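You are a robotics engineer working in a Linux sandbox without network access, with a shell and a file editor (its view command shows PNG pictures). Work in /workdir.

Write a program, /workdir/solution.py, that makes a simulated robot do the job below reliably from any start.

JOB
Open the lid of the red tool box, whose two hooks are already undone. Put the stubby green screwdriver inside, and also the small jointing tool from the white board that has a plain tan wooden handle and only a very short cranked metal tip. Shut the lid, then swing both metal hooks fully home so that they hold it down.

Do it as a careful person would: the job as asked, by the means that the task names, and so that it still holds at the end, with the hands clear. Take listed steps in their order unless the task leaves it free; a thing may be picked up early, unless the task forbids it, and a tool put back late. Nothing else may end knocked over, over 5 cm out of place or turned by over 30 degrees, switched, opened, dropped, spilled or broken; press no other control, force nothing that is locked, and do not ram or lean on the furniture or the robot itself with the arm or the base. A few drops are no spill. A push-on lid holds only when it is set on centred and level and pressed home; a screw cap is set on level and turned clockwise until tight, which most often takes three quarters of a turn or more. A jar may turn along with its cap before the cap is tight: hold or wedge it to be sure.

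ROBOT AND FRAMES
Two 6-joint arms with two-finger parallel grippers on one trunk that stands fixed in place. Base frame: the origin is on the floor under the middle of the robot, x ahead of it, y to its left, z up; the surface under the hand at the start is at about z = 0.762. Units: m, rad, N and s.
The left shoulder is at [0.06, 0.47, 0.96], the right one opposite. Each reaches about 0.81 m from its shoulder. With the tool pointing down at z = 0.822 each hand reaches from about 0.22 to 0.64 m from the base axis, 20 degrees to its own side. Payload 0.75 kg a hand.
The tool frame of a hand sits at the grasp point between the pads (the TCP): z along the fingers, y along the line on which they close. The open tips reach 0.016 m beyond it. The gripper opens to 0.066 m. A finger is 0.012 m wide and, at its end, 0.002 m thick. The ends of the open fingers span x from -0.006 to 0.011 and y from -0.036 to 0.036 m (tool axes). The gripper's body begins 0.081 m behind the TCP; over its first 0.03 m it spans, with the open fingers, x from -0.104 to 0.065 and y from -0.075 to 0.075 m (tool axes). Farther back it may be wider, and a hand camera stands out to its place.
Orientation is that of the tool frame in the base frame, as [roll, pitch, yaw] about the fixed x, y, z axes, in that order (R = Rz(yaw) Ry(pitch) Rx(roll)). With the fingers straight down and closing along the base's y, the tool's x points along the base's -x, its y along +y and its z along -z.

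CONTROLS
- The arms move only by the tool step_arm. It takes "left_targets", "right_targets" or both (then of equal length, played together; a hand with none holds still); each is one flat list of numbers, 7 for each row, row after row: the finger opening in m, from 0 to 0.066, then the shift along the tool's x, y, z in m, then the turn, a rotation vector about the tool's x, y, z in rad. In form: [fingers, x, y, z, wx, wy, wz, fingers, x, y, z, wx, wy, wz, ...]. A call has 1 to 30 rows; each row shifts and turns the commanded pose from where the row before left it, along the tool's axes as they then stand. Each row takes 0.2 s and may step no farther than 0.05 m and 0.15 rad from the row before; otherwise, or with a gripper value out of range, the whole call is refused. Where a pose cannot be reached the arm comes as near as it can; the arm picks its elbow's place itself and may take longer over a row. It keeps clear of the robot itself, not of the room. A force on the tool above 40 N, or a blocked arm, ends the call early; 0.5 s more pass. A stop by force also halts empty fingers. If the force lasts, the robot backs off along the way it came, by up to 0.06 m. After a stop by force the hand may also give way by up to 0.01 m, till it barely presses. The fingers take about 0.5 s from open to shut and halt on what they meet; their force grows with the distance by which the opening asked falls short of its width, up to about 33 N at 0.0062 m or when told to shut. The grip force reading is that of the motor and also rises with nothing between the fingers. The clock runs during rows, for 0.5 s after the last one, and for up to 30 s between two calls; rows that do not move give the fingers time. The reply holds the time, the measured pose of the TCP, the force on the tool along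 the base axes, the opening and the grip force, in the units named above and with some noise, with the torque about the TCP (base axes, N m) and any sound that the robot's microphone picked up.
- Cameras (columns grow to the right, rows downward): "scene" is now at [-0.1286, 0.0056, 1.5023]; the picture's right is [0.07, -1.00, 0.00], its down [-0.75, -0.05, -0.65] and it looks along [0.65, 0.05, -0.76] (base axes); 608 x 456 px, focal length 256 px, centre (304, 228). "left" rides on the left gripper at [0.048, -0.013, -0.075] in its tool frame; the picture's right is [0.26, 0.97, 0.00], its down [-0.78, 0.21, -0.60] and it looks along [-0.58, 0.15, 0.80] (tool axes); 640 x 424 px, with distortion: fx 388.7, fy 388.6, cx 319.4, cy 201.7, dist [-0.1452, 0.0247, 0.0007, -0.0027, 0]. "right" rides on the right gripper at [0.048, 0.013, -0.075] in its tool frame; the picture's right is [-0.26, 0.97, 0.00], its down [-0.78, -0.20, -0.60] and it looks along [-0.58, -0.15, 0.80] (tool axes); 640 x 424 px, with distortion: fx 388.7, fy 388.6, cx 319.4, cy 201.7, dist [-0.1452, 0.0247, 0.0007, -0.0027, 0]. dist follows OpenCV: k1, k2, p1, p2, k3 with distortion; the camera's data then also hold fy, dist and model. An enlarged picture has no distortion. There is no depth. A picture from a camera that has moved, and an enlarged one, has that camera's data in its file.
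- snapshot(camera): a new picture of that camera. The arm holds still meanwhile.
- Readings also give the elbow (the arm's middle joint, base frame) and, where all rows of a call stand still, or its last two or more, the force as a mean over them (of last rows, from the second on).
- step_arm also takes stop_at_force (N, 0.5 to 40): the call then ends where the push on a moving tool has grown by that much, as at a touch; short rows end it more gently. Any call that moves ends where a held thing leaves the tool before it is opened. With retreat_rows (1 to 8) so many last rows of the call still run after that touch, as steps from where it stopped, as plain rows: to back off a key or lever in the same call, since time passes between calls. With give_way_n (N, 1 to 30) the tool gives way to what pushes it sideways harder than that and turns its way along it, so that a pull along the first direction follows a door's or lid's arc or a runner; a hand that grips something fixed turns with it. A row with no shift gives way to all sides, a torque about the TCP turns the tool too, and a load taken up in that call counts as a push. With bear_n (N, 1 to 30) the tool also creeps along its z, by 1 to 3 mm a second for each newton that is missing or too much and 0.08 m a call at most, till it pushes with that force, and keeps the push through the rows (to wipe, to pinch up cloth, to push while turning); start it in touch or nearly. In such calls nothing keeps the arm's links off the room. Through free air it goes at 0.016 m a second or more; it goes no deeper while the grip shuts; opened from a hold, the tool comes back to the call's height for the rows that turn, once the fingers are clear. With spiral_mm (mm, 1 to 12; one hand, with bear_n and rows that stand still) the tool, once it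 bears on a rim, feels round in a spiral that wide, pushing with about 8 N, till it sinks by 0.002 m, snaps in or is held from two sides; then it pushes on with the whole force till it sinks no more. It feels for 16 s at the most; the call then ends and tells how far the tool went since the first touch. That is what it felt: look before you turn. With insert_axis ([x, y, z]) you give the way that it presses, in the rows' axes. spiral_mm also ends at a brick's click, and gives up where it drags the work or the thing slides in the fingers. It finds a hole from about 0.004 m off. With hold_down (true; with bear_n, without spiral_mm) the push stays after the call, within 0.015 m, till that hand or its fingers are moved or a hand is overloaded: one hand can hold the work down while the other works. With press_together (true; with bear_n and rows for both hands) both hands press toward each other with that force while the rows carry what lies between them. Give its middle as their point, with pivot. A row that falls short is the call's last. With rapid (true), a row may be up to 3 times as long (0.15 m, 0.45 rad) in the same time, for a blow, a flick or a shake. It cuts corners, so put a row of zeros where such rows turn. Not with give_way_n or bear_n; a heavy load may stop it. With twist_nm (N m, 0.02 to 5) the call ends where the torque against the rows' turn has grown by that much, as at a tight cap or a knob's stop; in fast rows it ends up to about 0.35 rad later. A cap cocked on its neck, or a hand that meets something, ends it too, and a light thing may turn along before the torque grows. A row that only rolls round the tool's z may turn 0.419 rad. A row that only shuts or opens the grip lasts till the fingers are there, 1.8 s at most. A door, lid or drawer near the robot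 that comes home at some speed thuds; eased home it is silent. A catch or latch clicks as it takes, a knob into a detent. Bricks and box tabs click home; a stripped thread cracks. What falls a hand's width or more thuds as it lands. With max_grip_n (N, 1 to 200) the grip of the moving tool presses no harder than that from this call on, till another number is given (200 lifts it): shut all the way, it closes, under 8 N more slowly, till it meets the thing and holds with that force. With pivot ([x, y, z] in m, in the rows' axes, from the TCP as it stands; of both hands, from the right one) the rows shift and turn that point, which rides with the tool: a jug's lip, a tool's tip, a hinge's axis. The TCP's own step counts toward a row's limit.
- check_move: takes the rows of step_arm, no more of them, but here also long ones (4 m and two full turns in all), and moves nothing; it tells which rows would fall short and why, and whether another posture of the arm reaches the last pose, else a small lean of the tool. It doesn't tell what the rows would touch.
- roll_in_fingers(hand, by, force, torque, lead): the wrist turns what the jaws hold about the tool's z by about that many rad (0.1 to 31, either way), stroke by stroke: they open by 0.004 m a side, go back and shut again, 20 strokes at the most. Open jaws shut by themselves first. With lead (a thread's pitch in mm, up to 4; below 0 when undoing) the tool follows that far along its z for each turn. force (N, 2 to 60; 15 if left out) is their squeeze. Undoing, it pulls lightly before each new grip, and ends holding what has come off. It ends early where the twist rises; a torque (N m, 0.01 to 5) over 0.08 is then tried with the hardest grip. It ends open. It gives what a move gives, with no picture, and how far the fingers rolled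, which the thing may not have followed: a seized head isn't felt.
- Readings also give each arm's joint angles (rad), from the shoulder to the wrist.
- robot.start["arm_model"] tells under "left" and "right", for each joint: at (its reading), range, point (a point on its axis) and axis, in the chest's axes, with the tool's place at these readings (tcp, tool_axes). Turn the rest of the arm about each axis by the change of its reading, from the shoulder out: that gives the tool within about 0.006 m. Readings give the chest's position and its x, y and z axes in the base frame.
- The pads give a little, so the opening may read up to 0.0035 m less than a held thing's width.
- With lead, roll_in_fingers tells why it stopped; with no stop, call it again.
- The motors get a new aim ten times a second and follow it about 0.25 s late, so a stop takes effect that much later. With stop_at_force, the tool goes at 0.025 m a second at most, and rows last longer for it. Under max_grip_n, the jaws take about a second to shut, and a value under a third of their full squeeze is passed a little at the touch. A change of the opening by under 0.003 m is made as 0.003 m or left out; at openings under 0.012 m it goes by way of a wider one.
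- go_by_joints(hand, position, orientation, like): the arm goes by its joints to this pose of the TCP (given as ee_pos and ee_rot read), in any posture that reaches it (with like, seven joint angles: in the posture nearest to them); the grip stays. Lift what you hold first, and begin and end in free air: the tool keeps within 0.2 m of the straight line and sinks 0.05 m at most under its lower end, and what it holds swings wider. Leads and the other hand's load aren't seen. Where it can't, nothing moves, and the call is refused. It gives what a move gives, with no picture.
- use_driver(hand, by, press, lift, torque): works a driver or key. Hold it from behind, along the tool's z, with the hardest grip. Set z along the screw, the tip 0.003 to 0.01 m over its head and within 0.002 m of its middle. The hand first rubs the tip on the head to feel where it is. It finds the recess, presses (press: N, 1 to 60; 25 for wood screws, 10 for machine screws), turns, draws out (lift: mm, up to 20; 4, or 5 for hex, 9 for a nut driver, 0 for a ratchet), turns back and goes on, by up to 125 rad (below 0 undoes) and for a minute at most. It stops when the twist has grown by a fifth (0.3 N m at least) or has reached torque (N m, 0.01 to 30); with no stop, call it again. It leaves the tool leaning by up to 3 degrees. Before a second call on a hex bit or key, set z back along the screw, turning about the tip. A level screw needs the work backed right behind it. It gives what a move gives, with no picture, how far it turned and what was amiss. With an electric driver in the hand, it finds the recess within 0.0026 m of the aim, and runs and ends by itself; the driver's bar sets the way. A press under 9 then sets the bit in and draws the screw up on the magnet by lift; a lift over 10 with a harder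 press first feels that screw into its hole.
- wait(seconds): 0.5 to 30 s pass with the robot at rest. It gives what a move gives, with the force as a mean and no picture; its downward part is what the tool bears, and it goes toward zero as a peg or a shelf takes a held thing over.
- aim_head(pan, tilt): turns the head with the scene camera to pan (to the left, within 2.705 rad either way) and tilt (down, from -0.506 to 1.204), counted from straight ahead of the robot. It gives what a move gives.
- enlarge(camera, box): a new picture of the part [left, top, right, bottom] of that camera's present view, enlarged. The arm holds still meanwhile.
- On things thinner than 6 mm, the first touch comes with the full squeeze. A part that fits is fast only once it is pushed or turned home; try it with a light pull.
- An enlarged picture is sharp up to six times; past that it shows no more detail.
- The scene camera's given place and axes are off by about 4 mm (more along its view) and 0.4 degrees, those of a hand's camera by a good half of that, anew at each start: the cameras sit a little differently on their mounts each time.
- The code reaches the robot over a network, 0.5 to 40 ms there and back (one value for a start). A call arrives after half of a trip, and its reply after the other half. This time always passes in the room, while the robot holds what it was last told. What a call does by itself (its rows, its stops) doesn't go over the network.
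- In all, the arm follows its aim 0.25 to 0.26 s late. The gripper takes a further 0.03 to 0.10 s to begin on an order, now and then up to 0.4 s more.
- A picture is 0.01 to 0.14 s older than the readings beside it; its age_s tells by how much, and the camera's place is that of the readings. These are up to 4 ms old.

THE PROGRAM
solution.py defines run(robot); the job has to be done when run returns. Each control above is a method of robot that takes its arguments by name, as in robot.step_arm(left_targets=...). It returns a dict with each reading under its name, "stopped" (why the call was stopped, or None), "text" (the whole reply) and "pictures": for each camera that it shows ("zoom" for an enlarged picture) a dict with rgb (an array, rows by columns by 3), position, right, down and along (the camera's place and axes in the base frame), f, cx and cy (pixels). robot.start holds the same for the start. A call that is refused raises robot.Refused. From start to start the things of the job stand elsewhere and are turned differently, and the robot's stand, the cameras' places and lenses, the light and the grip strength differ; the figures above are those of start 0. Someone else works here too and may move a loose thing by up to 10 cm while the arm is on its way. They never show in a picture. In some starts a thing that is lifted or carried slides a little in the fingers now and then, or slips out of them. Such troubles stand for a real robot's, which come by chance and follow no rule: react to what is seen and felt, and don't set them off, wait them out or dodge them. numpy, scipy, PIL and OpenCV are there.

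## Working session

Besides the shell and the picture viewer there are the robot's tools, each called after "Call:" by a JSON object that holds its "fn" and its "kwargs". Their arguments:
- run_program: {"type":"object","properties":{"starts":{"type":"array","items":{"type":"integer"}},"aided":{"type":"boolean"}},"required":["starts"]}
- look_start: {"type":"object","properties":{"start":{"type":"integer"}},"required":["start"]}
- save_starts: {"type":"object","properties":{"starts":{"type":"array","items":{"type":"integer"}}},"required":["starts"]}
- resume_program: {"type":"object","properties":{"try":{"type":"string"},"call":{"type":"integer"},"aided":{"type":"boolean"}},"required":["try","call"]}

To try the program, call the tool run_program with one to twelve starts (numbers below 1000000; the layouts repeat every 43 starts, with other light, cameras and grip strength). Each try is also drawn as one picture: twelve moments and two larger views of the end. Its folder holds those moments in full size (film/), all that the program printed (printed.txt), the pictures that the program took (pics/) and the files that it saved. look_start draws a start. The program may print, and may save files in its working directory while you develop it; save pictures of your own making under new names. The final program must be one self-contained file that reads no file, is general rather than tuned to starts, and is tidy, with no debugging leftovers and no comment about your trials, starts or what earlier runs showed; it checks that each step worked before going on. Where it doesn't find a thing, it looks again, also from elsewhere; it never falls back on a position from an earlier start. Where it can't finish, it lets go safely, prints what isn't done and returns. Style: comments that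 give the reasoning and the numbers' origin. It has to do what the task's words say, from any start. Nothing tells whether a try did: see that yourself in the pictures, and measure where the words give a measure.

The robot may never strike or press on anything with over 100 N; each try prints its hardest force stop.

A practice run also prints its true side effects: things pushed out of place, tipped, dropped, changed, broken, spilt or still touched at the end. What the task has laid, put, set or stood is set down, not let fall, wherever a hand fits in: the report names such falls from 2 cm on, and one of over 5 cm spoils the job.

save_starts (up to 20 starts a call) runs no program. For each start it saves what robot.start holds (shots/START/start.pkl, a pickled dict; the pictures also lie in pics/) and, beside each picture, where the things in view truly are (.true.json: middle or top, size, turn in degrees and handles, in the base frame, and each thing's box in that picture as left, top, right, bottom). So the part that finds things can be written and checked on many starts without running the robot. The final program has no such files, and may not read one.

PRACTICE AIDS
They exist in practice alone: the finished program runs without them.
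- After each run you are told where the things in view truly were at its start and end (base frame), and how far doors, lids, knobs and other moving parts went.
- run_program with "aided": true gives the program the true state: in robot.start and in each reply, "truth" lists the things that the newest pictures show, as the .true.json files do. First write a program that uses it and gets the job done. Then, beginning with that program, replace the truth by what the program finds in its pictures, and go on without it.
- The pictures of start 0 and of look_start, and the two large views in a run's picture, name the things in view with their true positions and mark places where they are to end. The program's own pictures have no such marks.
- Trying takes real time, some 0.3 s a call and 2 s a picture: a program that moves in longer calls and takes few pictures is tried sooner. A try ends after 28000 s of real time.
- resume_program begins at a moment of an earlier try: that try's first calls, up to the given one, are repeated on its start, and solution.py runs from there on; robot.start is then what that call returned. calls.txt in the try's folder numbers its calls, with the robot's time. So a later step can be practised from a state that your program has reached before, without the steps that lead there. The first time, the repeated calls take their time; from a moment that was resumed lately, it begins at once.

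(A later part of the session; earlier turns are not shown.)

```bash
cd /workdir; cat src/b_plans.py
```

```text
# ---------------------------------------------------------------- ways to do each step
# Each planner lays out a family of hand paths and lets best_plan choose.  The small costs
# prefer upright, central holds where reach and clearance leave the choice.
FLIPS = (0, np.pi)
BAR_OPENING = 0.04                 # leaves 14 mm on either side of the handle's bar
RELAY = np.radians(27)             # lid angle at which a finger fits well under its edge


def plan_handle(box, room, first, last, sides):
    """Hold the lid's handle while the lid goes from one angle to another.

    The round bar rolls between the pads, so the hand need not turn as far as the lid does.
    The path: standing off, the swing, standing off.
    """
    lean, pitch0, pitch1, flip, along = grid(degrees(-50, 50, 10), degrees(-40, 40, 10),
                                             degrees(-30, 50, 10), FLIPS, (-0.025, 0, 0.025))
    along = along * (1 + 0.5 * (along * lean < -0.005))    # tips that lean inward miss the posts
    t = np.linspace(0, 1, 3 + int(abs(last - first) / 0.3))
    angles = first + t * (last - first)
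    pitch = pitch0[:, None] + t * (pitch1 - pitch0)[:, None]
    swing = (box @ lid_pose(angles) @ shift(BAR_Z * Z) @ slide(1, along)[:, None] @ turn(1, pitch)
             @ (turn(0, lean) @ DOWN @ turn(2, flip + np.pi / 2) @ slide(2, 0.002))[:, None])
    off = slide(2, -0.07)
    cost = 0.002 * np.abs(pitch1 - pitch0) + 0.002 * (pitch0 ** 2 + pitch1 ** 2 + lean ** 2)
    openings = [BAR_OPENING] * 2 + [2 * BAR_R] * (len(t) - 2) + [BAR_OPENING] * 2
    scenes = [room + box_solids(box, a, handle=False) for a in np.r_[first, angles, last]]
    # An open finger that meets both a post and the lid jams between them.
    for step, angle in (1, first), (-2, last):
        scenes[step] += [block(box @ lid_pose(angle), (-0.01, end * (BAR_HALF - 0.013), LID_TOP),
                               (0.01, end * (BAR_HALF + 0.01), BAR_Z + 0.01), 4) for end in ENDS]
    return best_plan(chain(swing[:, 0] @ off, swing, swing[:, -1] @ off),
                     cost + 0.02 * np.abs(along), openings, scenes, sides)


def plan_fork(box, room, holder, side):
    """Carry the lid between RELAY and wide open with the open fingers astride its front wall.

    holder is the other arm, which has the lid's handle at the lower end of this swing.
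    The path: standing off, the swing upward, standing off.  The swing's second pose is 12 mm
    higher than its first, where the lower finger just bears the lid.
    """
    lean, lag0, lag1, flip, along, deeper = grid(
        degrees(-50, 50, 10), degrees(-10, 30, 10), degrees(10, 50, 10), FLIPS,
        (-0.165, -0.14, -0.075, -0.04, 0, 0.04, 0.075, 0.14, 0.165), (0, 0.012, 0.024))
    t = np.r_[0, 0.045, np.linspace(0, 1, 7)[1:]]
    angles = RELAY + t * (LID_OPEN - RELAY)
    # A pad that slips under the lid's weight drags the light box along, so the hand turns with
    # the lid until that is nearly upright, and lags behind only from there.
    late = np.maximum(1.5 * t - 0.5, 0)
    lag = lag0[:, None] + late * (lag1 - lag0)[:, None]
    astride = (shift([HALF_W, 0, (RIM + LID_TOP) / 2]) @ slide(0, -np.outer(deeper, late))
               @ slide(1, along)[:, None] @ turn(1, lag + np.pi / 2)
               @ (turn(0, lean) @ DOWN @ turn(2, flip + np.pi / 2) @ slide(2, 0.02))[:, None])
    # Past upright the lid rests on the outer finger, which has to reach 15 mm over its edge.
    tips = place(astride[:, -1], [TIP + Y * OPEN / 2, TIP - Y * OPEN / 2]) - HINGE
    overlap = (np.hypot(HALF_W - HINGE[0], LID_TOP - RIM)
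               - np.hypot(tips[..., 0], tips[..., 2]).max(1))
    cost = 0.002 * (lag0 ** 2 + lag1 ** 2 + lean ** 2) + 2 * np.maximum(0.015 - overlap, 0)
    swing = lid_pose(angles) @ astride
    # The fingers come and go square to the hinge, lest one catch on the lid's end wall.
    off = shift(-0.065 * unit(swing[..., :3, 2] * [1, 0, 1])) @ swing
    scenes = [room + box_solids(box, a) for a in np.r_[RELAY, angles, LID_OPEN]]
    scenes[:3] = [solids + holder for solids in scenes[:3]]
    return best_plan(box @ chain(off[:, 0], swing, off[:, -1]), cost, [OPEN] * 10, scenes, [side])


def plan_lid(box, room):
    """Plans for the handle and, where one hand can't follow it all the way, for the fork."""
    alone = plan_handle(box, room, 0, LID_OPEN, (LEFT, RIGHT))
    options = [(merit(alone), alone, None)]
    for side in (LEFT, RIGHT) if merit(alone) < 0.008 else ():
        handle = plan_handle(box, room, 0, RELAY, [side])
        if handle:
            holder = arm_solids(side, joints(side, handle.path[-2])[0])
            fork = plan_fork(box, room, holder, -side)
            options.append((min(merit(handle), merit(fork)), handle, fork))
    return max(options, key=lambda option: option[0])


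def plan_hook(box, room, end, seed=0):
    """Push a hook's tab along its arc with one finger tip, from undone to home.

    The path: standing off, a finger's width outside the tab, the arc.  The solid tab is kept
    12 mm ahead of the tip throughout, so that no other part of the hand meets it much sooner.
    Behind the box there is too little room and reach for a grid, so a random search finds the
    hand's lean, tilt and roll and the tip's place on the tab, at both ends of the arc.
    """
    t = np.linspace(0, 1, 5)
    angles = (1 - t) * (HOOK_UNDONE + 0.25)
    hooks = box @ hook_pose(end, angles)
    low, high = HOOK_PARTS[3] * [1, end, 1]
    fixed = room + box_solids(box, 0, hooks=False)
    scenes = [fixed + [block(box @ hook_pose(end, a), low, high, 1.5)]
              for a in np.r_[HOOK_UNDONE, np.minimum(angles - 0.23, HOOK_UNDONE)]]

    def lay_out(states, finger):
        lean, tilt, roll, proud, radius = (np.c_[1 - t, t] @ states).transpose(2, 0, 1)
        hand = turn(2, yaw_of(box)) @ turn(0, -end * lean) @ turn(1, tilt) @ DOWN @ turn(2, roll)
        tips = hooks @ shift(np.stack([proud, 0 * proud + high[1], radius], -1))
        arc = shift(tips[..., :3, 3]) @ hand @ shift(-TIP - finger * Y * OPEN / 2)
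        # The tip pushes best with its end or its flat pad, so either should face along the arc.
        ahead = (-end * hooks[:, :3, 1:2] * hand[..., :3, :3]).sum(-2)
        facing = np.hypot(np.maximum(ahead[..., 2], 0), np.maximum(-finger * ahead[..., 1], 0))
        cost = (0.01 * (1 - facing) + 80 * (proud - 0.018) ** 2 + 80 * (radius - 0.053) ** 2
                + 0.0005 * lean ** 2).max(1) + 0.003 * np.ptp(states, axis=1).sum(1)
        return chain(arc[:, 0] @ slide(2, -0.06), arc), cost

    random, plans = np.random.default_rng(seed), []
    for side, finger in itertools.product(NAME, (-1, 1)):
        states = random.uniform([-0.5, -0.3, -np.pi, 0.018, 0.053], [1.5, 0.8, np.pi, 0.022, 0.056],
                                (1000, 1, 5)).repeat(2, 1)
        for spread in np.geomspace(1, 0.05, 8):
            paths, cost = lay_out(states, finger)
            worth = merits(side, paths, [OPEN] * 6, scenes) - cost
            best = np.argsort(-worth)[:12]
            if worth[best[0]] < -0.02 - 0.1 * spread:
                break
            steps = random.normal(size=(12, 15, 1, 5)) + 0.5 * random.normal(size=(12, 15, 2, 5))
            steps[:, 0] = 0
            steps *= [0.2, 0.1, 0.25, 0.002, 0.002]
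            states = np.concatenate(states[best, None] + spread * steps)
        plans.append(Plan(worth[best[0]], side, OPEN, paths[best[0]]))
    return max(plans, key=merit)


def plan_picks(tool, pose, room, site=0):
    """Ways to take a lying tool by its handle, the best one for each lean of each hand.

    The finger tips go a few millimetres past the handle's axis, if possible at the site wished
    (-1 to 1 along the handle).  They open 11 mm a side: enough for the aim's error, and narrow
    enough for tools that lie beside.  Close to a wall they open less, so that the hand can lean
    away from it without one finger digging into the ground.
    The path: standing off with the camera on the tool, above it, at it, lifted.
    """
    pose = on_bench(*pose[:2, 3], yaw_of(pose), pose[2, 3])
    under = block(pose, (-0.07, -0.07, -0.2), (0.07, 0.07, -tool.radius), 3)
    plans = []
    for gap, rolls, dips in ((0.011, degrees(-14, 14, 7), tool.radius - np.array([0.005, 0.008])),
                             (0.006, degrees(-32, 32, 8), [0.004])):
        skew, roll, along, dip = grid(degrees(-20, 20, 10), rolls,
                                      np.array([-0.5, -0.2, 0, 0.2, 0.5]) * tool.half, dips)
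        for side, pitch, flip in itertools.product(NAME, degrees(-60, 60, 10), FLIPS):
            hold = (pose @ slide(0, along) @ turn(2, skew) @ turn(0, roll) @ slide(2, -dip)
                    @ turn(1, pitch) @ DOWN @ turn(2, flip) @ shift(-TIP))
            over = slide(2, 0.04) @ hold
            cost = (0.004 * pitch ** 2 + 0.015 * roll ** 2 + 0.03 * skew ** 2 + max(dips) - dip
                    + 0.1 * np.abs(along - site * tool.half) * (1 + 2 * abs(site)) + (0.011 - gap))
            paths = chain(over @ shift([0.02, 0, -0.05]), over, hold, slide(2, 0.07) @ hold)
            plans += best_plans(paths, cost, [2 * (tool.radius + gap)] * 4, [room + [under]] * 4,
                                [side])
        if max(map(merit, plans), default=-1) > 0.005:
            break
    return sorted(plans, key=merit, reverse=True)


def grasp_of(pose, hand):
    """The hand's pose in the tool's frame, once the closing pads have squared the tool up."""
    held = inv(pose) @ hand
    skew = np.arctan(-held[0, 1] / held[1, 1])
    along = place(held, [TIP])[0, 0]
    return slide(0, along) @ turn(2, -skew) @ slide(0, -along) @ held


def plan_put(tool, grasp, box, room, side):
    """Lay a tool on the floor of the open box; grasp is the hand's pose in the tool's frame.

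    The path runs from the floor up to above the rim.
    """
    # Where the hand can't lean as it did at the pick, the tool is set down on one end, with
    # its middle at most 2 cm higher than it will lie.
    slants = np.array([0, -0.5, 0.5, -1, 1]) * 0.024 / (tool.half + 0.016)
    x, y, yaw, slant, roll, aslant = grid(
        np.linspace(-0.04, 0.04, 5), np.linspace(-0.14, 0.14, 11), degrees(0, 345, 15),
        slants, degrees(-12, 12, 12), (0, 0.6))
    rest = lying(tool, np.array([0, 0, 0, 0, grasp[2, 2] > 0]))
    closing = (rest @ grasp)[:3, 1]        # roll counts from where this line is level
    laid = turn(2, yaw) @ turn(1, slant) @ turn(0, roll - np.arctan(closing[2] / closing[1])) @ rest
    balls = tool_balls(tool, np.eye(4))
    height = WALL + 0.002 - (place(laid, balls[:, :3])[..., 2] - balls[:, 3]).min(1)
    down = box @ shift(np.c_[x, y, height]) @ laid @ grasp
    way = Z - aslant[:, None] * down[:, :3, 2] * [1, 1, 0]
    cost = 0.3 * (height - WALL - 0.002 - tool.radius) + 0.01 * (slant ** 2 + roll ** 2)
    solids = [slab(TABLE, 3)] + room + box_solids(box, LID_OPEN)
    return best_plan(chain(*(shift(up * way) @ down for up in (0, 0.05, 0.1, 0.15))),
                     cost + 0.002 * aslant + 0.005 * np.abs(y), [2 * tool.radius + 0.018] * 4,
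                     [solids] * 4, [side], tool_balls(tool, inv(grasp)))


def plan_stow(tool, pose, box, room, site=0, enough=0.012):
    """The merit of the best pick that also lets the hand lay the tool in the box, and that pick.

    What a pick would lack even with no box there is not counted against the box's place.
    """
    excused = 0.012 - min(max(map(merit, plan_picks(tool, pose, room, site)), default=0), 0.012)
    best, failed = (-1, None), []
    for pick in plan_picks(tool, pose, room + box_solids(box, LID_OPEN), site):
        if best[0] >= min(pick.merit + excused, enough):
            break
        if any(pick.side == other.side and apart(pick.path[2], other.path[2])[1] < 0.4
               for other in failed):
            continue
        put = plan_put(tool, grasp_of(pose, pick.path[2]), box, room, pick.side)
        if put:
            best = max(best, (min(pick.merit + excused, put.merit), pick), key=lambda b: b[0])
        else:
            failed.append(pick)
    return best


def plan_slide(first, last, room):
    """Slide the open box from one pose to another, with a hand pinching each of its end walls.

    Returns a plan for each end, or None.  The path: standing off, the way, standing off.
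    """
    t = np.linspace(0, 1, 5)
    boxes = np.array([between(first, last, share) for share in t])
    gaps = clearance(place(boxes, OUTLINE), 0, room)
    if gaps.min() < min(gaps[0] - 0.001, 0.01):
        return [None]
    scenes = [room + box_solids(box, LID_OPEN) for box in (first, *boxes, last)]
    across, pitch, lean0, lean1, depth, flip = grid(
        np.linspace(-0.06, 0.06, 7), degrees(-35, 35, 7), *[degrees(-28, 28, 7)] * 2,
        (0.012, 0.02), FLIPS)
    lean = lean0[:, None] + t * (lean1 - lean0)[:, None]
    cost = (0.002 * pitch ** 2 + 0.01 * (lean0 ** 2 + lean1 ** 2) + 0.02 * np.abs(across)
            + 0.3 * (0.02 - depth))
    half = slide(2, -depth / 2)            # a leaning pinch centres half way down to the tips
    pinch = ((slide(0, across) @ half)[:, None] @ turn(0, lean)
             @ (half @ turn(1, pitch) @ DOWN @ turn(2, flip) @ shift(-TIP))[:, None])
    plans = []
    for end in ENDS:
        way = boxes @ shift([0, end * (HALF_L - WALL / 2), RIM]) @ pinch
        off = way @ slide(2, -0.06)
        plans.append(best_plan(chain(off[:, 0], way, off[:, -1]), cost, [BAR_OPENING] * 7, scenes,
                               [LEFT if end * first[1, 1] > 0 else RIGHT]))
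    return plans


def plan_view(target, distance, wish, side, mount, near, solids):
    """Put a hand's camera so that it sees the target, if possible along the direction wished.

    mount is the camera's pose on the hand; near are joint angles not to stray far from.
    """
    heading, tilt, roll, farther = grid(degrees(0, 340, 20), degrees(5, 65, 10),
                                        degrees(0, 340, 20), (1, 1.25))
    camera = (shift(target) @ turn(2, heading) @ turn(1, np.pi - tilt) @ turn(2, roll)
              @ slide(2, -distance * farther))
    sight = camera[:, :3, 2]
    hand = camera @ turn(0, 0.15) @ inv(mount)     # low in the picture the fingers are wider apart
    cost = (0.05 * (1 - sight @ unit(wish)) + 0.01 * (farther - 1)
            + 0.001 * ((joints(side, hand)[0] - near) ** 2).sum(1))
    cost += hidden(np.asarray(target) + 0.02 * Z, camera[:, :3, 3], solids) * 0.05
    padded = [(into, half + 0.015, weight) for into, half, weight in solids]
    return best_plan(hand[:, None], cost, [OPEN], [padded], [side])


def plan_travel(side, start, goal, opening, solids, load=None):
    """Joint angles along a short free way between two postures, or None.

    The straight way competes with detours over two corners: above its ends, or at random and
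    mostly upward.  A way keeps 25 mm clear, or else 10 mm, and less near an end that is itself
    closer to something.  A load is carried low and not beyond its way's ends, where the bench
    may end too.
    """
    def tips(q):
        return tool_pose(side, q)[..., :3, 3]

    def free(ways, margin):
        far = np.linalg.norm(tips(ways)[..., None, :] - ends, axis=-1)
        wanted = np.minimum((gaps - 0.002 + 6 * margin * far).min(-1), margin)
        return (clearance(*arm_balls(side, ways, opening, load), solids) > wanted).all(-1)

    ends = tips([start, goal])
    gaps = clearance(*arm_balls(side, [start, goal], opening, load), solids)
    random, count = np.random.default_rng(0), 2000
    shares = np.c_[random.choice([0, 0.3], count), random.choice([0.7, 1], count)][..., None]
    detours = random.normal([0, -0.5, 0.1, 0, 0, 0], [0.4, 0.4, 0.5, 0.5, 0.4, 0.3], (count, 2, 6))
    detours *= np.linspace(0, 1, count)[:, None, None]
    heights = np.array(grid(*[np.linspace(0, 0.25, 6)] * 2)).T
    corners = np.r_[start + shares * (goal - start) + detours,
                    joints(side, slide(2, heights) @ tool_pose(side, [start, goal]))[0]]
    same, spare = joints(side, tool_pose(side, corners))
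    usable = (spare.min(1) > 0) & (np.abs(same - corners).max((1, 2)) < 1e-4)
    usable[0] = True
    corners = np.array([[start, *pair, goal] for pair in corners[usable]])
    ways = interp1d(range(4), corners, axis=1)(np.linspace(0, 3, 145))
    coarse = ways[:, ::8]
    track = tips(coarse)
    cost = (np.linalg.norm(np.diff(track, axis=1), axis=2).sum(1)
            + 0.2 * np.linalg.norm(np.diff(corners, axis=1), axis=2).sum(1))
    if load is not None:
        cost += np.abs(track - np.clip(track, ends.min(0), ends.max(0))).max(1) @ [3, 10, 3]
    batches = np.array_split(np.argsort(cost), 1 + len(cost) // 20)
    for margin, batch in itertools.product((0.025, 0.01), batches):
        for way in ways[batch[free(coarse[batch], margin)]]:
            if free(way, margin):
                return way
    return None
```

```bash
cd /workdir; cat src/d_arm.py src/e_things.py
```

```text
# ---------------------------------------------------------------- moving the arms
FAST, SLOW = 0.028, 0.008          # metres a row: through free air, and near or at things


class Halted(Trouble):
    """The robot ended a move early."""


class Arm:
    """One arm, moved in true joint angles.

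    A soft joint with friction comes to rest short of its command, and lower.  So the command
    leads the wanted angle by that much, on whichever side the joint last moved to.
    """

    def __init__(self, side, estimate, start):
        self.side, self.name, self.estimate = side, NAME[side], estimate
        self.opening, self.load = OPEN, None
        self.pulling = np.zeros(6)         # -1 to 1: where in its play each joint's command lies
        self.read(start)
        self.planned = self.motors         # what the present command should give in free air
        self.mount = inv(self.pose) @ Picture(start["pictures"][self.name], side, None).given

    def read(self, reply):
        T = shift(reply[self.name + "_ee_pos"])
        T[:3, :3] = Rotation.from_euler("xyz", reply[self.name + "_ee_rot"]).as_matrix()
        self.motors = joints(self.side, T)[0]
        self.width = reply[self.name + "_grip_width"]

    @property
    def q(self):
        return self.motors + self.estimate.offsets(self.side)

    @property
    def pose(self):
        return tool_pose(self.side, self.q)

    @property
    def aim(self):
        return tool_pose(self.side, self.planned + self.estimate.offsets(self.side))

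    def command(self):
        """The commanded pose.  Play and sag were measured on free moves in many postures."""
        heading = turn(2, -self.side * self.planned[0]) @ shift(-shoulder(self.side))
        lever = np.dot([1 / 2, 1 / 3, 1 / 6], [(heading @ T)[0, 3]      # of the arm's weight
                                                for T in links(self.side, self.planned)])
        play = np.array([0.0033, 0.010 + 0.026 * abs(lever), 0.0075, 0.0032, 0.0044, 0.0033])
        sag = np.array([0, 0.068 * lever, 0.0055, 0, 0, 0])
        return tool_pose(self.side, self.planned + play * self.pulling - sag)

    def rows(self, way):
        """Rows for step_arm that lead through these motor angles."""
        rows = []
        for motors in way:
            before = self.command()
            turned = np.clip((motors - self.planned) / 0.001, -0.7, 0.7)
            self.pulling, self.planned = np.clip(self.pulling + turned, -1, 1), motors
            rows += [self.opening, *twist(inv(before) @ self.command())]
        return [float(value) for value in rows]

    def along(self, poses):
        """True joint angles along straight lines from where the hand is meant to be."""
        poses = [self.aim, *np.reshape(poses, (-1, 4, 4))]
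        line = [between(a, b, t) for a, b in zip(poses, poses[1:]) for t in np.linspace(0, 1, 6)]
        return joints(self.side, np.array(line))[0]


class Arms(dict):
    """Both arms by side, and the moves that they make alone or together."""

    def __init__(self, robot, estimate):
        super().__init__({side: Arm(side, estimate, robot.start) for side in NAME})
        self.robot = robot

    def call(self, rows, **options):
        try:
            reply = self.robot.step_arm(**{NAME[side] + "_targets": rows[side] for side in rows},
                                        **options)
        except self.robot.Refused as refusal:
            raise Trouble(f"a move was refused: {refusal}") from refusal
        for arm in self.values():
            arm.read(reply)
        if reply["stopped"]:
            for side in rows:
                self[side].planned, self[side].pulling = self[side].motors, np.zeros(6)
            raise Halted(str(reply["stopped"]))

    def play(self, ways, pace, pressing=False, ease=0):
        """Moves arms along their true joint angles, in step, at about this pace.

        Afterward a hand's lag is taken to last, so that the next move makes up for it, unless
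        the hand is pressing on something.  The last bit, as long as ease, goes at a quarter pace.
        """
        ways = {side: np.r_[[self[side].planned], way - self[side].estimate.offsets(side)]
                for side, way in ways.items()}
        effort = 0
        for side, way in ways.items():
            poses = tool_pose(side, way)
            steps = np.array([apart(a, b) for a, b in zip(poses, poses[1:])])
            effort = np.maximum(effort, np.c_[steps, np.abs(np.diff(way, axis=0))].dot(
                np.diag([1] + [0.25] * 7)).max(1))
        done = np.r_[0, np.cumsum(effort + 1e-9)]
        done += 3 * np.maximum(done - max(done[-1] - ease, 0), 0)
        marks = np.linspace(0, done[-1], max(4, 2 + int(done[-1] / pace)))[1:]
        for part in np.array_split(marks, 1 + len(marks) // 30):
            self.call({side: self[side].rows(interp1d(done, way, axis=0)(part))
                       for side, way in ways.items()})
        for side in () if pressing else ways:
            self[side].planned = self[side].motors

    def move(self, side, poses, pace=SLOW, pressing=False, ease=0):
        self.play({side: self[side].along(poses)}, pace, pressing, ease)

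    def follow(self, side, path, pace=SLOW, ease=0):
        """Goes along a path from where the hand has got to on it."""
        nearest = np.linalg.norm(path[:, :3, 3] - self[side].pose[:3, 3], axis=1).argmin()
        self.move(side, path[min(nearest + 1, len(path) - 1):], pace, ease=ease)

    def settle(self, side, pose, within=0.002):
        """Goes to a pose nearby, and corrects what is left."""
        for _ in range(3):
            self.move(side, pose)
            left = apart(self[side].pose, pose)[0]
            if left < within or left > 0.012:      # that far off, something is in the way
                break
        note("  settle", side, round(left * 1000, 1))

    def lower(self, side, poses, pace=SLOW):
        """Goes down along poses.  A hand that comes to rest on something sooner eases off there."""
        arm, pose = self[side], poses[-1]
        self.move(side, poses, pace, pressing=True, ease=0.008)
        short = arm.pose[2, 3] - pose[2, 3]
        note("lower", ((arm.pose[:3, 3] - pose[:3, 3]) * 1000).round(1))
        if short > 0.003:
            self.move(side, slide(2, short) @ pose)
        elif apart(arm.pose, pose)[0] > 0.002:
            arm.planned = arm.motors
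            self.move(side, pose)

    def back_off(self, side):
        self.move(side, self[side].aim @ slide(2, -0.06), 2 * SLOW)

    def grip(self, side, opening, force=200):
        self[side].opening = opening
        self.call({side: [opening, 0, 0, 0, 0, 0, 0]}, max_grip_n=force)
        return self[side].width

    def open(self, side, opening):
        if self[side].opening != opening:
            self.grip(side, opening)


# ---------------------------------------------------------------- the other things on the bench
def search_tin(picture, around=None):
    """The best match for the tin's outline, as (score, place): anywhere, or around a place."""
    a = degrees(0, 350, 10)
    rim = np.c_[TIN_R * np.cos(a), TIN_R * np.sin(a), 0 * a + TIN_TOP]
    if around is None:
        x, y = grid(np.arange(0.26, 0.62, 0.007), np.arange(-0.55, 0.55, 0.007))
    else:
        x, y = grid(*(middle + np.linspace(-0.015, 0.015, 21) for middle in around))
    feet = np.c_[x, y, 0 * x][:, None]
    across = TIN_R * unit(np.cross(feet - picture.eye, Z))
    heights = np.outer(np.linspace(TABLE + 0.02, TIN_TOP - 0.02, 9), Z)
    flanks = np.concatenate([feet + across + heights, feet - across + heights], 1)
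    maps = picture.edge_maps(2 if around is None else 1)
    score = (picture.edge_strength(maps, feet + rim, unit(np.cross(Z, rim))).mean(1)
             + picture.edge_strength(maps, flanks, Z).mean(1)) / 2
    return score.max(), feet[score.argmax(), 0, :2]


# The parts of a tool's likeness.  There are two flanks, up to three bands of skin and up to two
# pieces of metal.  BEYOND is where the metal would go on if it were a longer tool's.
BEYOND, BUTT, FLANK, SKIN, METAL = 0, 1, 2, 4, 7


def tool_rings(tool):
    """A tool as rings: centre, axis, radius, the normal's share along and across, and the part."""
    rings = []
    for a, b in zip(np.array(tool.outline), np.array(tool.outline[1:])):
        way, count = unit(b - a), int(np.ceil(np.linalg.norm(b - a) / (0.15 * tool.half)))
        rings += [(x, 0, 0, *X, r, -way[1], way[0], BUTT if x < -0.85 * tool.half else FLANK)
                  for x, r in a + np.outer(np.arange(count) + 0.5, b - a) / count]
    pieces = list(enumerate(zip(np.array(tool.metal), np.array(tool.metal[1:])), METAL))
    for part, (a, b) in pieces + [(BEYOND, pieces[-1][1])]:
        rings += [(*(a + t * (b - a)), 0, *unit(b - a), 0, METAL_R, 0, 1, part)
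                  for t in ((1.2, 1.35, 1.5) if part == BEYOND else np.linspace(0.2, 0.92, 5))]
    return np.hsplit(np.array(rings), [3, 6, 7, 8, 9])


def likeness(parts):
    """One score, 0 to 1, from those of the parts (first axis).  The weakest count most."""
    parts[BEYOND] = 1 - parts[BEYOND]
    return (np.maximum(parts, 0.01) ** -2).mean(0) ** -0.5


class ToolSearch:
    """Looks for a tool in a picture, within a radius of a point and at that point's height.

    The picture is redrawn as from above, a millimetre to the pixel.  Slopes are those of the
    brightness's logarithm, so that they are alike in light and in shade.
    """
    PIXEL = 0.001

    def __init__(self, picture, tool, middle, radius):
        self.tool, self.middle, self.radius = tool, middle, radius
        self.top = picture.from_above(middle, radius + 2 * tool.half + 0.06, self.PIXEL)
        tone = cv2.GaussianBlur(np.log(np.float32(self.top.rgb) + 15), (0, 0), 0.7)
        gx, gy = (cv2.Sobel(tone, -1, *d) / 8 for d in ((1, 0), (0, 1)))
        xx, xy, yy = ((a * b).mean(2) for a, b in ((gx, gx), (gx, gy), (gy, gy)))
        ways = np.float32([(np.cos(a), np.sin(a)) for a in degrees(0, 165, 15)])
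        slopes = [np.sqrt(np.abs(xx * c * c + 2 * xy * c * s + yy * s * s)) for c, s in ways]
        edges = []
        for k, way in enumerate(ways):     # an edge is steeper than what lies beside it
            beside = sum(cv2.warpAffine(slopes[k], np.c_[np.eye(2), step * way], xx.shape[::-1])
                         for step in (-2.5, 2.5))
            sharp = np.maximum(slopes[k] - slopes[k - 6] - 0.45 * beside, 0)
            edges.append(sharp / (sharp + 0.015))
        if tool is SCREWDRIVER:
            # Green ends and a grey middle.  The lamps are blue and orange, so green is told
            # against the mean of red and blue.  Amid the box's paint the light itself may be red.
            red, green, blue = np.moveaxis(cv2.blur(tone, (3, 3)), 2, 0)
            cast = np.clip(1.5 * cv2.blur(red - green, (60, 60)) - 0.4, 0, 0.5)
            ends, waist = (np.minimum(green - (r + blue) / 2 - 0.08, green - r + 0.15) / 0.12
                            for r in (red - cast, red))
            skin = [np.clip(ends, 0, 1), np.clip(1 - waist, 0, 1)]
        else:
            # Shaded across, as it is round, and plain along, where the others are speckled.
            soft = [cv2.blur(slope, (5, 5)) for slope in slopes]
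            skin = [across / (across + 0.01) / (1 + (along / 0.012) ** 2)
                    for across, along in zip(soft, soft[6:] + soft[:6])]
        # What speaks for the tool at each pixel, with edges allowed to lie 1 or 2 pixels off.
        # What isn't in sight counts about as much as a chance match.
        self.maps = {}
        for slack in (1, 2):
            disc = cv2.getStructuringElement(cv2.MORPH_ELLIPSE, (2 * slack + 1,) * 2)
            maps = [cv2.blur(cv2.dilate(edge, disc), (3, 3)) for edge in edges] + skin
            maps.append(np.full_like(xx, 0.3))
            self.maps[slack] = np.where(self.top.free > 0.99, maps, np.float32(0.3))

    def probes(self, states):
        """Where each state is looked up, as (map, row, column), and each part's weights."""
        tool, top, poses = self.tool, self.top, lying(self.tool, states)
        centre, axis, radius, along, across, part = tool_rings(tool)
        sight = unit(centre - place(inv(poses), [top.eye]))
        ahead = (sight * axis).sum(-1, keepdims=True)
        away = unit(sight - ahead * axis)
        side = np.cross(axis, away)
        # The outline lies where the surface's normal is square to the line of sight.
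        cos = np.clip(-along * ahead / (across * np.sqrt(1 - ahead ** 2)), -1, 1)
        radials = [cos * away + s * np.sqrt(1 - cos ** 2) * side for s in (-1, 1)]
        points = [centre + radius * radial for radial in radials]
        ways = [np.cross(along * axis + across * radial, sight) for radial in radials]
        parts = [part[:, 0], part[:, 0] + (part[:, 0] == FLANK)]
        body = (radius[:, 0] > 0.7 * tool.radius) & (np.abs(centre[:, 0]) < 0.045)
        band = np.digitize(centre[body, 0], (-0.019, 0.015)) * (tool is SCREWDRIVER)
        for s in (-0.55, 0, 0.55):
            points.append((centre + radius * (s * side - np.sqrt(1 - s * s) * away))[:, body])
            ways.append(0 * points[-1] + X)
            parts.append(SKIN + band)
        uv, normal = top.normals(place(poses, np.hstack(points)),
                                 np.hstack(ways) @ np.swapaxes(poses[:, :3, :3], 1, 2))
        layers, skin = direction_bins(normal), np.s_[:, 2 * len(centre):]
        layers[skin] = 12 + (np.tile(band % 2, 3) if tool is SCREWDRIVER else layers[skin])
        layers[np.hstack([cos[..., 0]] * 2 + [cos[:, body, 0]] * 3) < -0.9] = -1     # the far side
        u, v = np.moveaxis(np.clip(np.rint(uv).astype(int), 0, len(top.rgb) - 1), -1, 0)
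        weights = np.hstack(parts) == np.unique(np.hstack(parts))[:, None]
        return (layers, v, u), np.float32(weights / weights.sum(1, keepdims=True))

    def matches(self, yaws, overs, count=1):
        """The best few matches as (score, state), the best first.  Tries every third pixel."""
        yaw, over = grid(yaws, overs)
        states = np.c_[np.tile(self.middle, (len(yaw), 1)), yaw, over]
        probes, weights = self.probes(states)
        n, found = int(self.radius / self.PIXEL), []
        for state, *own in zip(states, *probes):
            values = [self.maps[2][k, v - n:v + n:3, u - n:u + n:3] for k, v, u in zip(*own)]
            scores = likeness(np.tensordot(weights, values, 1))
            v, u = np.unravel_index(scores.argmax(), scores.shape)
            found.append((scores.max(), state + self.PIXEL * np.r_[3 * u - n, n - 3 * v, 0, 0, 0]))
        best = []
        for _, state in best_first(found):
            if all(np.linalg.norm((state - other) * [1, 1, 1, 0.05, 1]) > 0.02 for other in best):
                best.append(state)
        return best_first(self.refine(state) for state in best[:count])

    def refine(self, state):
        """Improves a match by a random search that narrows in rounds."""
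        random = np.random.default_rng(0)
        states = state[None]
        for slack, spread in ((2, 1), (2, 0.6), (1, 0.4), (1, 0.2)):
            steps = spread * random.normal(size=(150, 5)) * [0.002, 0.002, 0, 0.04, 0]
            states = np.r_[states, np.resize(states, steps.shape) + steps]
            probes, weights = self.probes(states)
            scores = likeness(weights @ self.maps[slack][probes].T)
            states = states[np.argsort(-scores)[:10]]
        return scores.max(), states[0]
```

```bash
cd /workdir; sed -n 1,345p src/f_job.py
```

```text
# ---------------------------------------------------------------- the job
SLIDE, LID = "slide", "lid"        # a piece of work is named by these, a tool or a hook's end
Held = namedtuple("Held", "tool side grasp way_back opening")
# A tool in full sight scores over SURE; other tools, edges and shadows seldom reach LIKELY.
LIKELY, SURE = 0.46, 0.55


class Unseen(Trouble):
    """No camera can be brought to a place."""


def holds(tool, width):
    """Whether the fingers stand as they do on a tool's handle, which tapers."""
    return -0.009 < width - 2 * tool.radius < 0.006


def nearest_first(places, point):
    return sorted(places, key=lambda entry: np.linalg.norm(entry[0][:2] - point[:2]))


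class Job:
    def __init__(self, robot):
        self.robot = robot
        self.estimate = Estimate()
        self.arms = Arms(robot, self.estimate)
        self.overview = Picture(robot.start["pictures"]["scene"], HEAD, None)
        self.home = None                   # where the box belongs
        self.last_seen = None              # where it stood, unless a hand has been at it since
        self.tin = None
        self.calibrated = False
        self.places = {}                   # of the tools outside the box, as last seen
        self.lost = {}                     # where those were last whose place isn't known
        self.misses = dict.fromkeys(TOOLS, 0)
        self.stowed = {}                   # of those laid in it, in its frame
        self.held = None
        self.pushes = dict.fromkeys(ENDS, 0)
        self.hooked = set()
        self.setbacks = 0                  # tries that have failed since the last step that worked
        self.slides = 0
        self.way_out = []                  # the moves that take the hands safely off their work

    @property
    def box(self):
        return self.estimate.box

    @property
    def lid(self):
        return self.estimate.lid

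    # ------------------------------------------------------------ what is in the way
    def room(self, weight=1, but=None):
        """The solids beside the box.  The weight is for when a hand is to come close to them."""
        tin = [] if self.tin is None else tin_solids(self.tin, weight)
        tools = [tool_solids(tool, pose) for tool, pose in self.places.items() if tool is not but]
        return sum(tools, BODY + tin + [slab(TABLE, weight)])

    def room_for(self, tool, box):
        """What a hand that stows a tool has to mind."""
        inside = [tool_solids(other, box @ pose) for other, pose in self.stowed.items()]
        return sum(inside, self.room(3, tool))

    def obstacles(self, side):
        """All that a travelling arm keeps off.  The clutter on the board is under 70 mm high."""
        box = [] if self.home is None else box_solids(self.box, self.lid)
        return self.room() + [slab(TABLE + 0.07)] + box + arm_solids(-side, self.arms[-side].q)

    # ------------------------------------------------------------ getting about
    def travel(self, side, pose):
        arm = self.arms[side]
        way = plan_travel(side, arm.q, joints(side, pose)[0], arm.opening, self.obstacles(side),
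                          arm.load)
        if way is None:
            raise Trouble(f"the {arm.name} arm finds no free way")
        self.arms.play({side: way}, FAST)

    def park(self, *sides):
        """Takes hands up and aside, out of the scene camera's sight of the bench."""
        for side in sides or NAME:
            rest = shift([0.28, -0.55 * side, 1.16]) @ DOWN
            if apart(self.arms[side].pose, rest)[0] > 0.05:
                self.travel(side, rest)

    def approach(self, side, path, opening):
        """Goes to the first pose of a path at the box and looks.  Returns the path, corrected.

        Where the lid's angle proves different, the path's first three poses go with the lid.
        """
        box, lid = self.box, self.lid
        self.arms.open(side, opening)
        self.travel(side, path[0])
        self.check_box(self.look(side))
        if apart(box, self.box)[0] > 0.025:
            raise Trouble("the box has been moved")
        self.last_seen = None
        swung = lid_pose((self.lid - lid) * (np.arange(len(path)) < 3))
        return self.box @ swung @ inv(box) @ path

    def letting_go(self, side, opening, path):
        return [partial(self.arms.open, side, opening),
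                partial(self.arms.follow, side, path, 2 * SLOW)]

    def leave(self, way_out=None):
        """Takes the hands off their work.  If that is interrupted, a further call goes on."""
        self.way_out = way_out or self.way_out
        while self.way_out:
            self.way_out[0]()
            del self.way_out[0]

    # ------------------------------------------------------------ looking
    def develop(self, data, camera):
        picture = Picture(data, camera, self.arms[camera].motors if camera else None)
        picture.pose = self.estimate.camera(picture)
        balls = [arm_balls(side, arm.q, arm.width, arm.load) for side, arm in self.arms.items()]
        picture.mask(*(np.concatenate(part) for part in zip(*balls)))
        return picture

    def look(self, side):
        return self.develop(self.robot.snapshot(camera=NAME[side])["pictures"][NAME[side]], side)

    def zoom(self, point, radius):
        """The scene camera's enlarged picture of what lies within this radius of a point."""
        size = np.array(self.overview.rgb.shape[1::-1])
        half = radius * self.overview.focal[0] / np.linalg.norm(point - self.overview.eye)
        half = np.minimum(half * size / size[1], size / 2)
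        middle = np.clip(self.overview.pixels(np.asarray(point)), half, size - half)
        frame = [int(round(value)) for value in np.r_[middle - half, middle + half]]
        return self.develop(self.robot.enlarge(camera="scene", box=frame)["pictures"]["zoom"], HEAD)

    def view(self, side, target, distance, wish=-Z, near=None):
        """Takes a hand's camera to see a point, and looks."""
        arm = self.arms[side]
        plan = plan_view(target, distance, wish, side, arm.mount, arm.q if near is None else near,
                         self.obstacles(side))
        if not plan:
            raise Unseen(f"the {arm.name} camera can't be brought to look")
        self.arms.open(side, OPEN)
        self.travel(side, plan.path[0])
        return self.look(side)

    def side_for(self, point):
        """The arm on a point's side; the other one makes way."""
        side = LEFT if point[1] > 0 else RIGHT
        self.park(-side)
        return side

    def learn(self, picture):
        tin = [] if self.tin is None else tin_solids(self.tin)
        return self.estimate.learn(picture, BODY[:1] + tin)

    def check_box(self, picture):
        """Refines the box's pose from a hand's picture, or else from the scene camera's."""
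        if not self.learn(picture) and not self.learn(self.zoom(self.box[:3, 3] + 0.1 * Z, 0.27)):
            raise Trouble("the box is not where it was")

    def survey(self):
        """Finds out where the box and the tin stand, and whether the box is open."""
        self.park()
        picture = self.zoom([0.42, 0, TABLE + 0.1], 0.42)
        self.find_tin(picture)
        self.find_box(picture)
        if self.home is None:
            self.find_front()
            self.home = self.box
        elif self.last_seen is not None and apart(self.last_seen, self.box)[0] > 0.015:
            self.home = self.box @ inv(self.last_seen) @ self.home     # someone else has moved it
        self.last_seen = self.box

    def find_box(self, picture):
        """Searches the whole bench each time: near a wrong place the long edges may fit as well."""
        angles = [0] if self.home is None else [0, LID_OPEN]
        found = [(*search_box(picture, angle), angle) for angle in angles]
        note("lid", np.round([f[0] for f in found], 2))
        _, x, y, yaw, angle = max(found, key=lambda fit: fit[0] + 0.05 * (fit[-1] == self.lid))
        if not angle and self.home is not None:    # shut, the box looks alike from front and back
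            yaw += np.pi * (np.cos(yaw - yaw_of(self.home)) < 0)
        far, turned = apart(self.box, on_bench(x, y, yaw))
        if far > 0.012 or turned > 0.07:
            self.estimate.set_box(on_bench(x, y, yaw), 0.01)
        self.estimate.loosen_box(0.004)
        self.estimate.set_lid(angle)
        if not self.learn(self.zoom(self.box[:3, 3] + 0.1 * Z, 0.29)):
            raise Trouble("the tool box is not to be seen")

    def find_front(self):
        """Turns the box's frame so that its x points to the side with the hooks."""
        self.estimate.x[2] += np.pi * (self.box[0, 0] > 0)
        picture = self.zoom(place(self.box, [[HALF_W, 0, 0.1]])[0], 0.17)
        self.learn(picture)
        scores = [hook_scores(picture, self.box, end) for end in ENDS]
        note("front", [(float(s.max().round(2)), float(np.median(s).round(2)), int(s.argmax() - 10)) for s in scores])
        self.estimate.x[2] -= np.pi * (np.mean([s.max() - np.median(s) for s in scores]) < 0.12)

    def find_tin(self, picture):
        """Finds the tin, the one tall thing beside the box."""
        score, tin = search_tin(picture, search_tin(picture)[1])
        if self.tin is None or score > 0.7:        # else the open lid hides it
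            self.tin = tin
        note("tin", score, tin)

    def calibrate(self):
        """Shows the box to each hand's camera from two postures, to learn that arm's offsets."""
        for side in NAME:
            middle = self.box[:3, 3] + 0.1 * Z
            inward = unit((middle - shoulder(side)) * [1, 1, 0])
            for wish in (0.7 * inward - Z, 0.5 * np.cross(inward, Z) * side - 0.2 * inward - Z):
                self.check_box(self.view(side, middle - 0.04 * inward, 0.33, wish))
            self.park(side)
        self.calibrated = True

    # ------------------------------------------------------------ the lid
    def take_handle(self, side, path):
        path = self.approach(side, path, BAR_OPENING)
        self.way_out[:0] = self.letting_go(side, BAR_OPENING, path[1::-1])
        self.arms.move(side, between(path[0], path[1], 0.6))
        self.arms.settle(side, path[1])
        if not 0.005 < self.arms.grip(side, 0, 20) < 0.017:
            raise Trouble("the fingers missed the lid's handle")
        return path

    def lowering(self, side, path):
        """The moves that ease the lid home by its handle and let go, from where it is held.

        The hand aims 3 mm low, so that the lid rests before the fingers open.
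        """
        down = np.array([*path[:-2], slide(2, -0.003) @ path[-2]])
        return [partial(self.arms.follow, side, down, SLOW / 2, ease=0.03),
                partial(self.estimate.set_lid, 0), *self.letting_go(side, BAR_OPENING, path[-2:])]

    def raising(self, side, swing):
        """The moves that carry the lid to wide open on the forked fingers and draw them off."""
        return [partial(self.arms.follow, side, swing[2:-1], ease=0.015),
                partial(self.estimate.set_lid, LID_OPEN),
                partial(self.arms.follow, side, swing[-2:], 2 * SLOW)]

    def relay(self, side, pose):
        """Makes ready for the other hand to take the lid over from this one, at this pose.

        Under the lid's weight the hand lags, which is made up for once; still the lid stands a few
        degrees off, and the box has slid some millimetres.  Should the handing over fail, the
        other hand has to be gone before the lid goes back.
        """
        self.arms.move(side, pose)
        self.estimate.set_lid(RELAY, 0.045)
        self.estimate.loosen_box(0.006)
        self.way_out.insert(0, partial(self.park, -side))

    def lid_plans(self):
        """Plans for the handle and the fork, with their paths in the box's frame."""
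        ease, *plans = plan_lid(self.box, self.room())
        if ease < -0.5:
            raise Trouble("the lid is out of reach")
        return [plan and plan._replace(path=inv(self.box) @ plan.path) for plan in plans]

    def open_lid(self):
        handle, fork = self.lid_plans()
        path = self.take_handle(handle.side, self.box @ handle.path)
        self.way_out = self.lowering(handle.side, path[-2::-1])
        if fork:
            self.arms.move(handle.side, path[2:-1])
            self.relay(handle.side, path[-2])
            swing = self.approach(fork.side, self.box @ fork.path, OPEN)
            self.way_out[:0] = self.letting_go(fork.side, OPEN, swing[2::-1])
            self.arms.move(fork.side, between(swing[0], swing[1], 0.4))
            self.arms.move(fork.side, swing[1:3])
            self.leave([*self.letting_go(handle.side, BAR_OPENING, path[-2:]),
                        partial(self.park, handle.side), *self.raising(fork.side, swing)])
        else:              # 10 mm short of its stop, lest the box tip; the opening fingers lower it
            short = between(path[-2], path[-3], 0.01 / apart(path[-2], path[-3])[0])
            self.arms.move(handle.side, [*path[2:-2], short], ease=0.01)
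            self.estimate.set_lid(LID_OPEN)
            self.leave(self.letting_go(handle.side, BAR_OPENING, np.array([short, *path[-2:]])))

    def shut_lid(self):
        handle, fork = self.lid_plans()
        if fork:
            swing = self.approach(fork.side, self.box @ fork.path[::-1], OPEN)[::-1]
            self.way_out = self.raising(fork.side, swing)
            self.arms.move(fork.side, between(swing[-1], swing[-2], 0.4))
            self.arms.move(fork.side, swing[-2:1:-1])
            self.relay(fork.side, swing[2])
        path = self.take_handle(handle.side, self.box @ handle.path[::-1])
        way_out = self.lowering(handle.side, path[1:])
        if fork:           # 3 degrees up take the lid off the fork, which would drag the box along
            self.arms.move(handle.side, self.box @ lid_pose(0.05) @ inv(self.box) @ path[1])
            way_out[:0] = [partial(self.arms.follow, fork.side, swing[2::-1]),
                           partial(self.park, fork.side)]
        self.leave(way_out)

    # ------------------------------------------------------------ the tools
    def sweep(self, tool):
        """Pictures of all places where a tool may lie, each with a middle and a radius to search.

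        The scene camera comes first.  Then the hands look, beginning where the tool was last, or
        else where the box hides the board from the scene camera.
        """
        low = (TABLE + BOARD_TOP) / 2 + tool.radius
        on_tin = np.r_[self.tin, TIN_TOP + tool.radius]
        eye = self.overview.eye
        sight = self.box[:3, 3] + LID_TOP * Z - eye
        hint = self.lost.get(tool, eye + sight * (low - eye[2]) / sight[2])
        tiles = nearest_first([(np.array([0.52, y, low]), 0.28) for y in (-0.4, 0, 0.4)], hint)
        spots = [(point, 0.17) for point in
                 np.array(grid((0.31, 0.49, 0.67), np.linspace(-0.6, 0.6, 7), [low])).T]
        inside = place(self.box, [(0, y, WALL + tool.radius) for y in (-0.1, 0.1)])
        spots += [(point, 0.12) for point in inside if self.lid]
        self.park()
        for middle, radius in [(on_tin, TIN_R)] * (tool is SCREWDRIVER) + tiles:
            yield self.zoom(middle, radius + 0.04), middle, radius
        for middle, radius in nearest_first(spots + [(on_tin, TIN_R)], hint):
            with suppress(Unseen):
                yield self.view(self.side_for(middle), middle, 0.36), middle, radius

    def matches(self, tool, picture, middle, radius, yaws):
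        """The best few matches as (score, state), weighed by their place.

        The shade in the box costs about 0.07, and a lost tool is seldom far from where it was.
        """
        found = ToolSearch(picture, tool, middle, radius).matches(yaws, tool.overs, 3)
        return best_first(
            (score + 0.07 * self.in_box(state)
             - 0.15 * np.linalg.norm(state[:2] - self.lost.get(tool, state)[:2]), state)
            for score, state in found)

    def find(self, tool, least=LIKELY):
        """A tool's pose, or None.  A likely match is checked at once, doubtful ones at the end."""
        doubtful = []
        for picture, middle, radius in self.sweep(tool):
            for score, state in self.matches(tool, picture, middle, radius, degrees(0, 355, 5)):
                note("  match", picture.camera, round(float(score), 2), state)
                if score > LIKELY:
                    score, pose = self.confirm(tool, picture.eye, state)
                    if score > SURE:
                        return pose
                doubtful.append((score, picture.eye, state))
        checked = best_first(self.confirm(tool, *match[1:]) for match in best_first(doubtful)[:4])
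        return checked[0][1] if checked and checked[0][0] > least else None

    def confirm(self, tool, eye, state):
        """Looks at a match from another side.  Returns its score and its pose.

        The two lines of sight cross at the tool, which tells what it lies on.
        """
        first = unit(state[:3] - eye)
```

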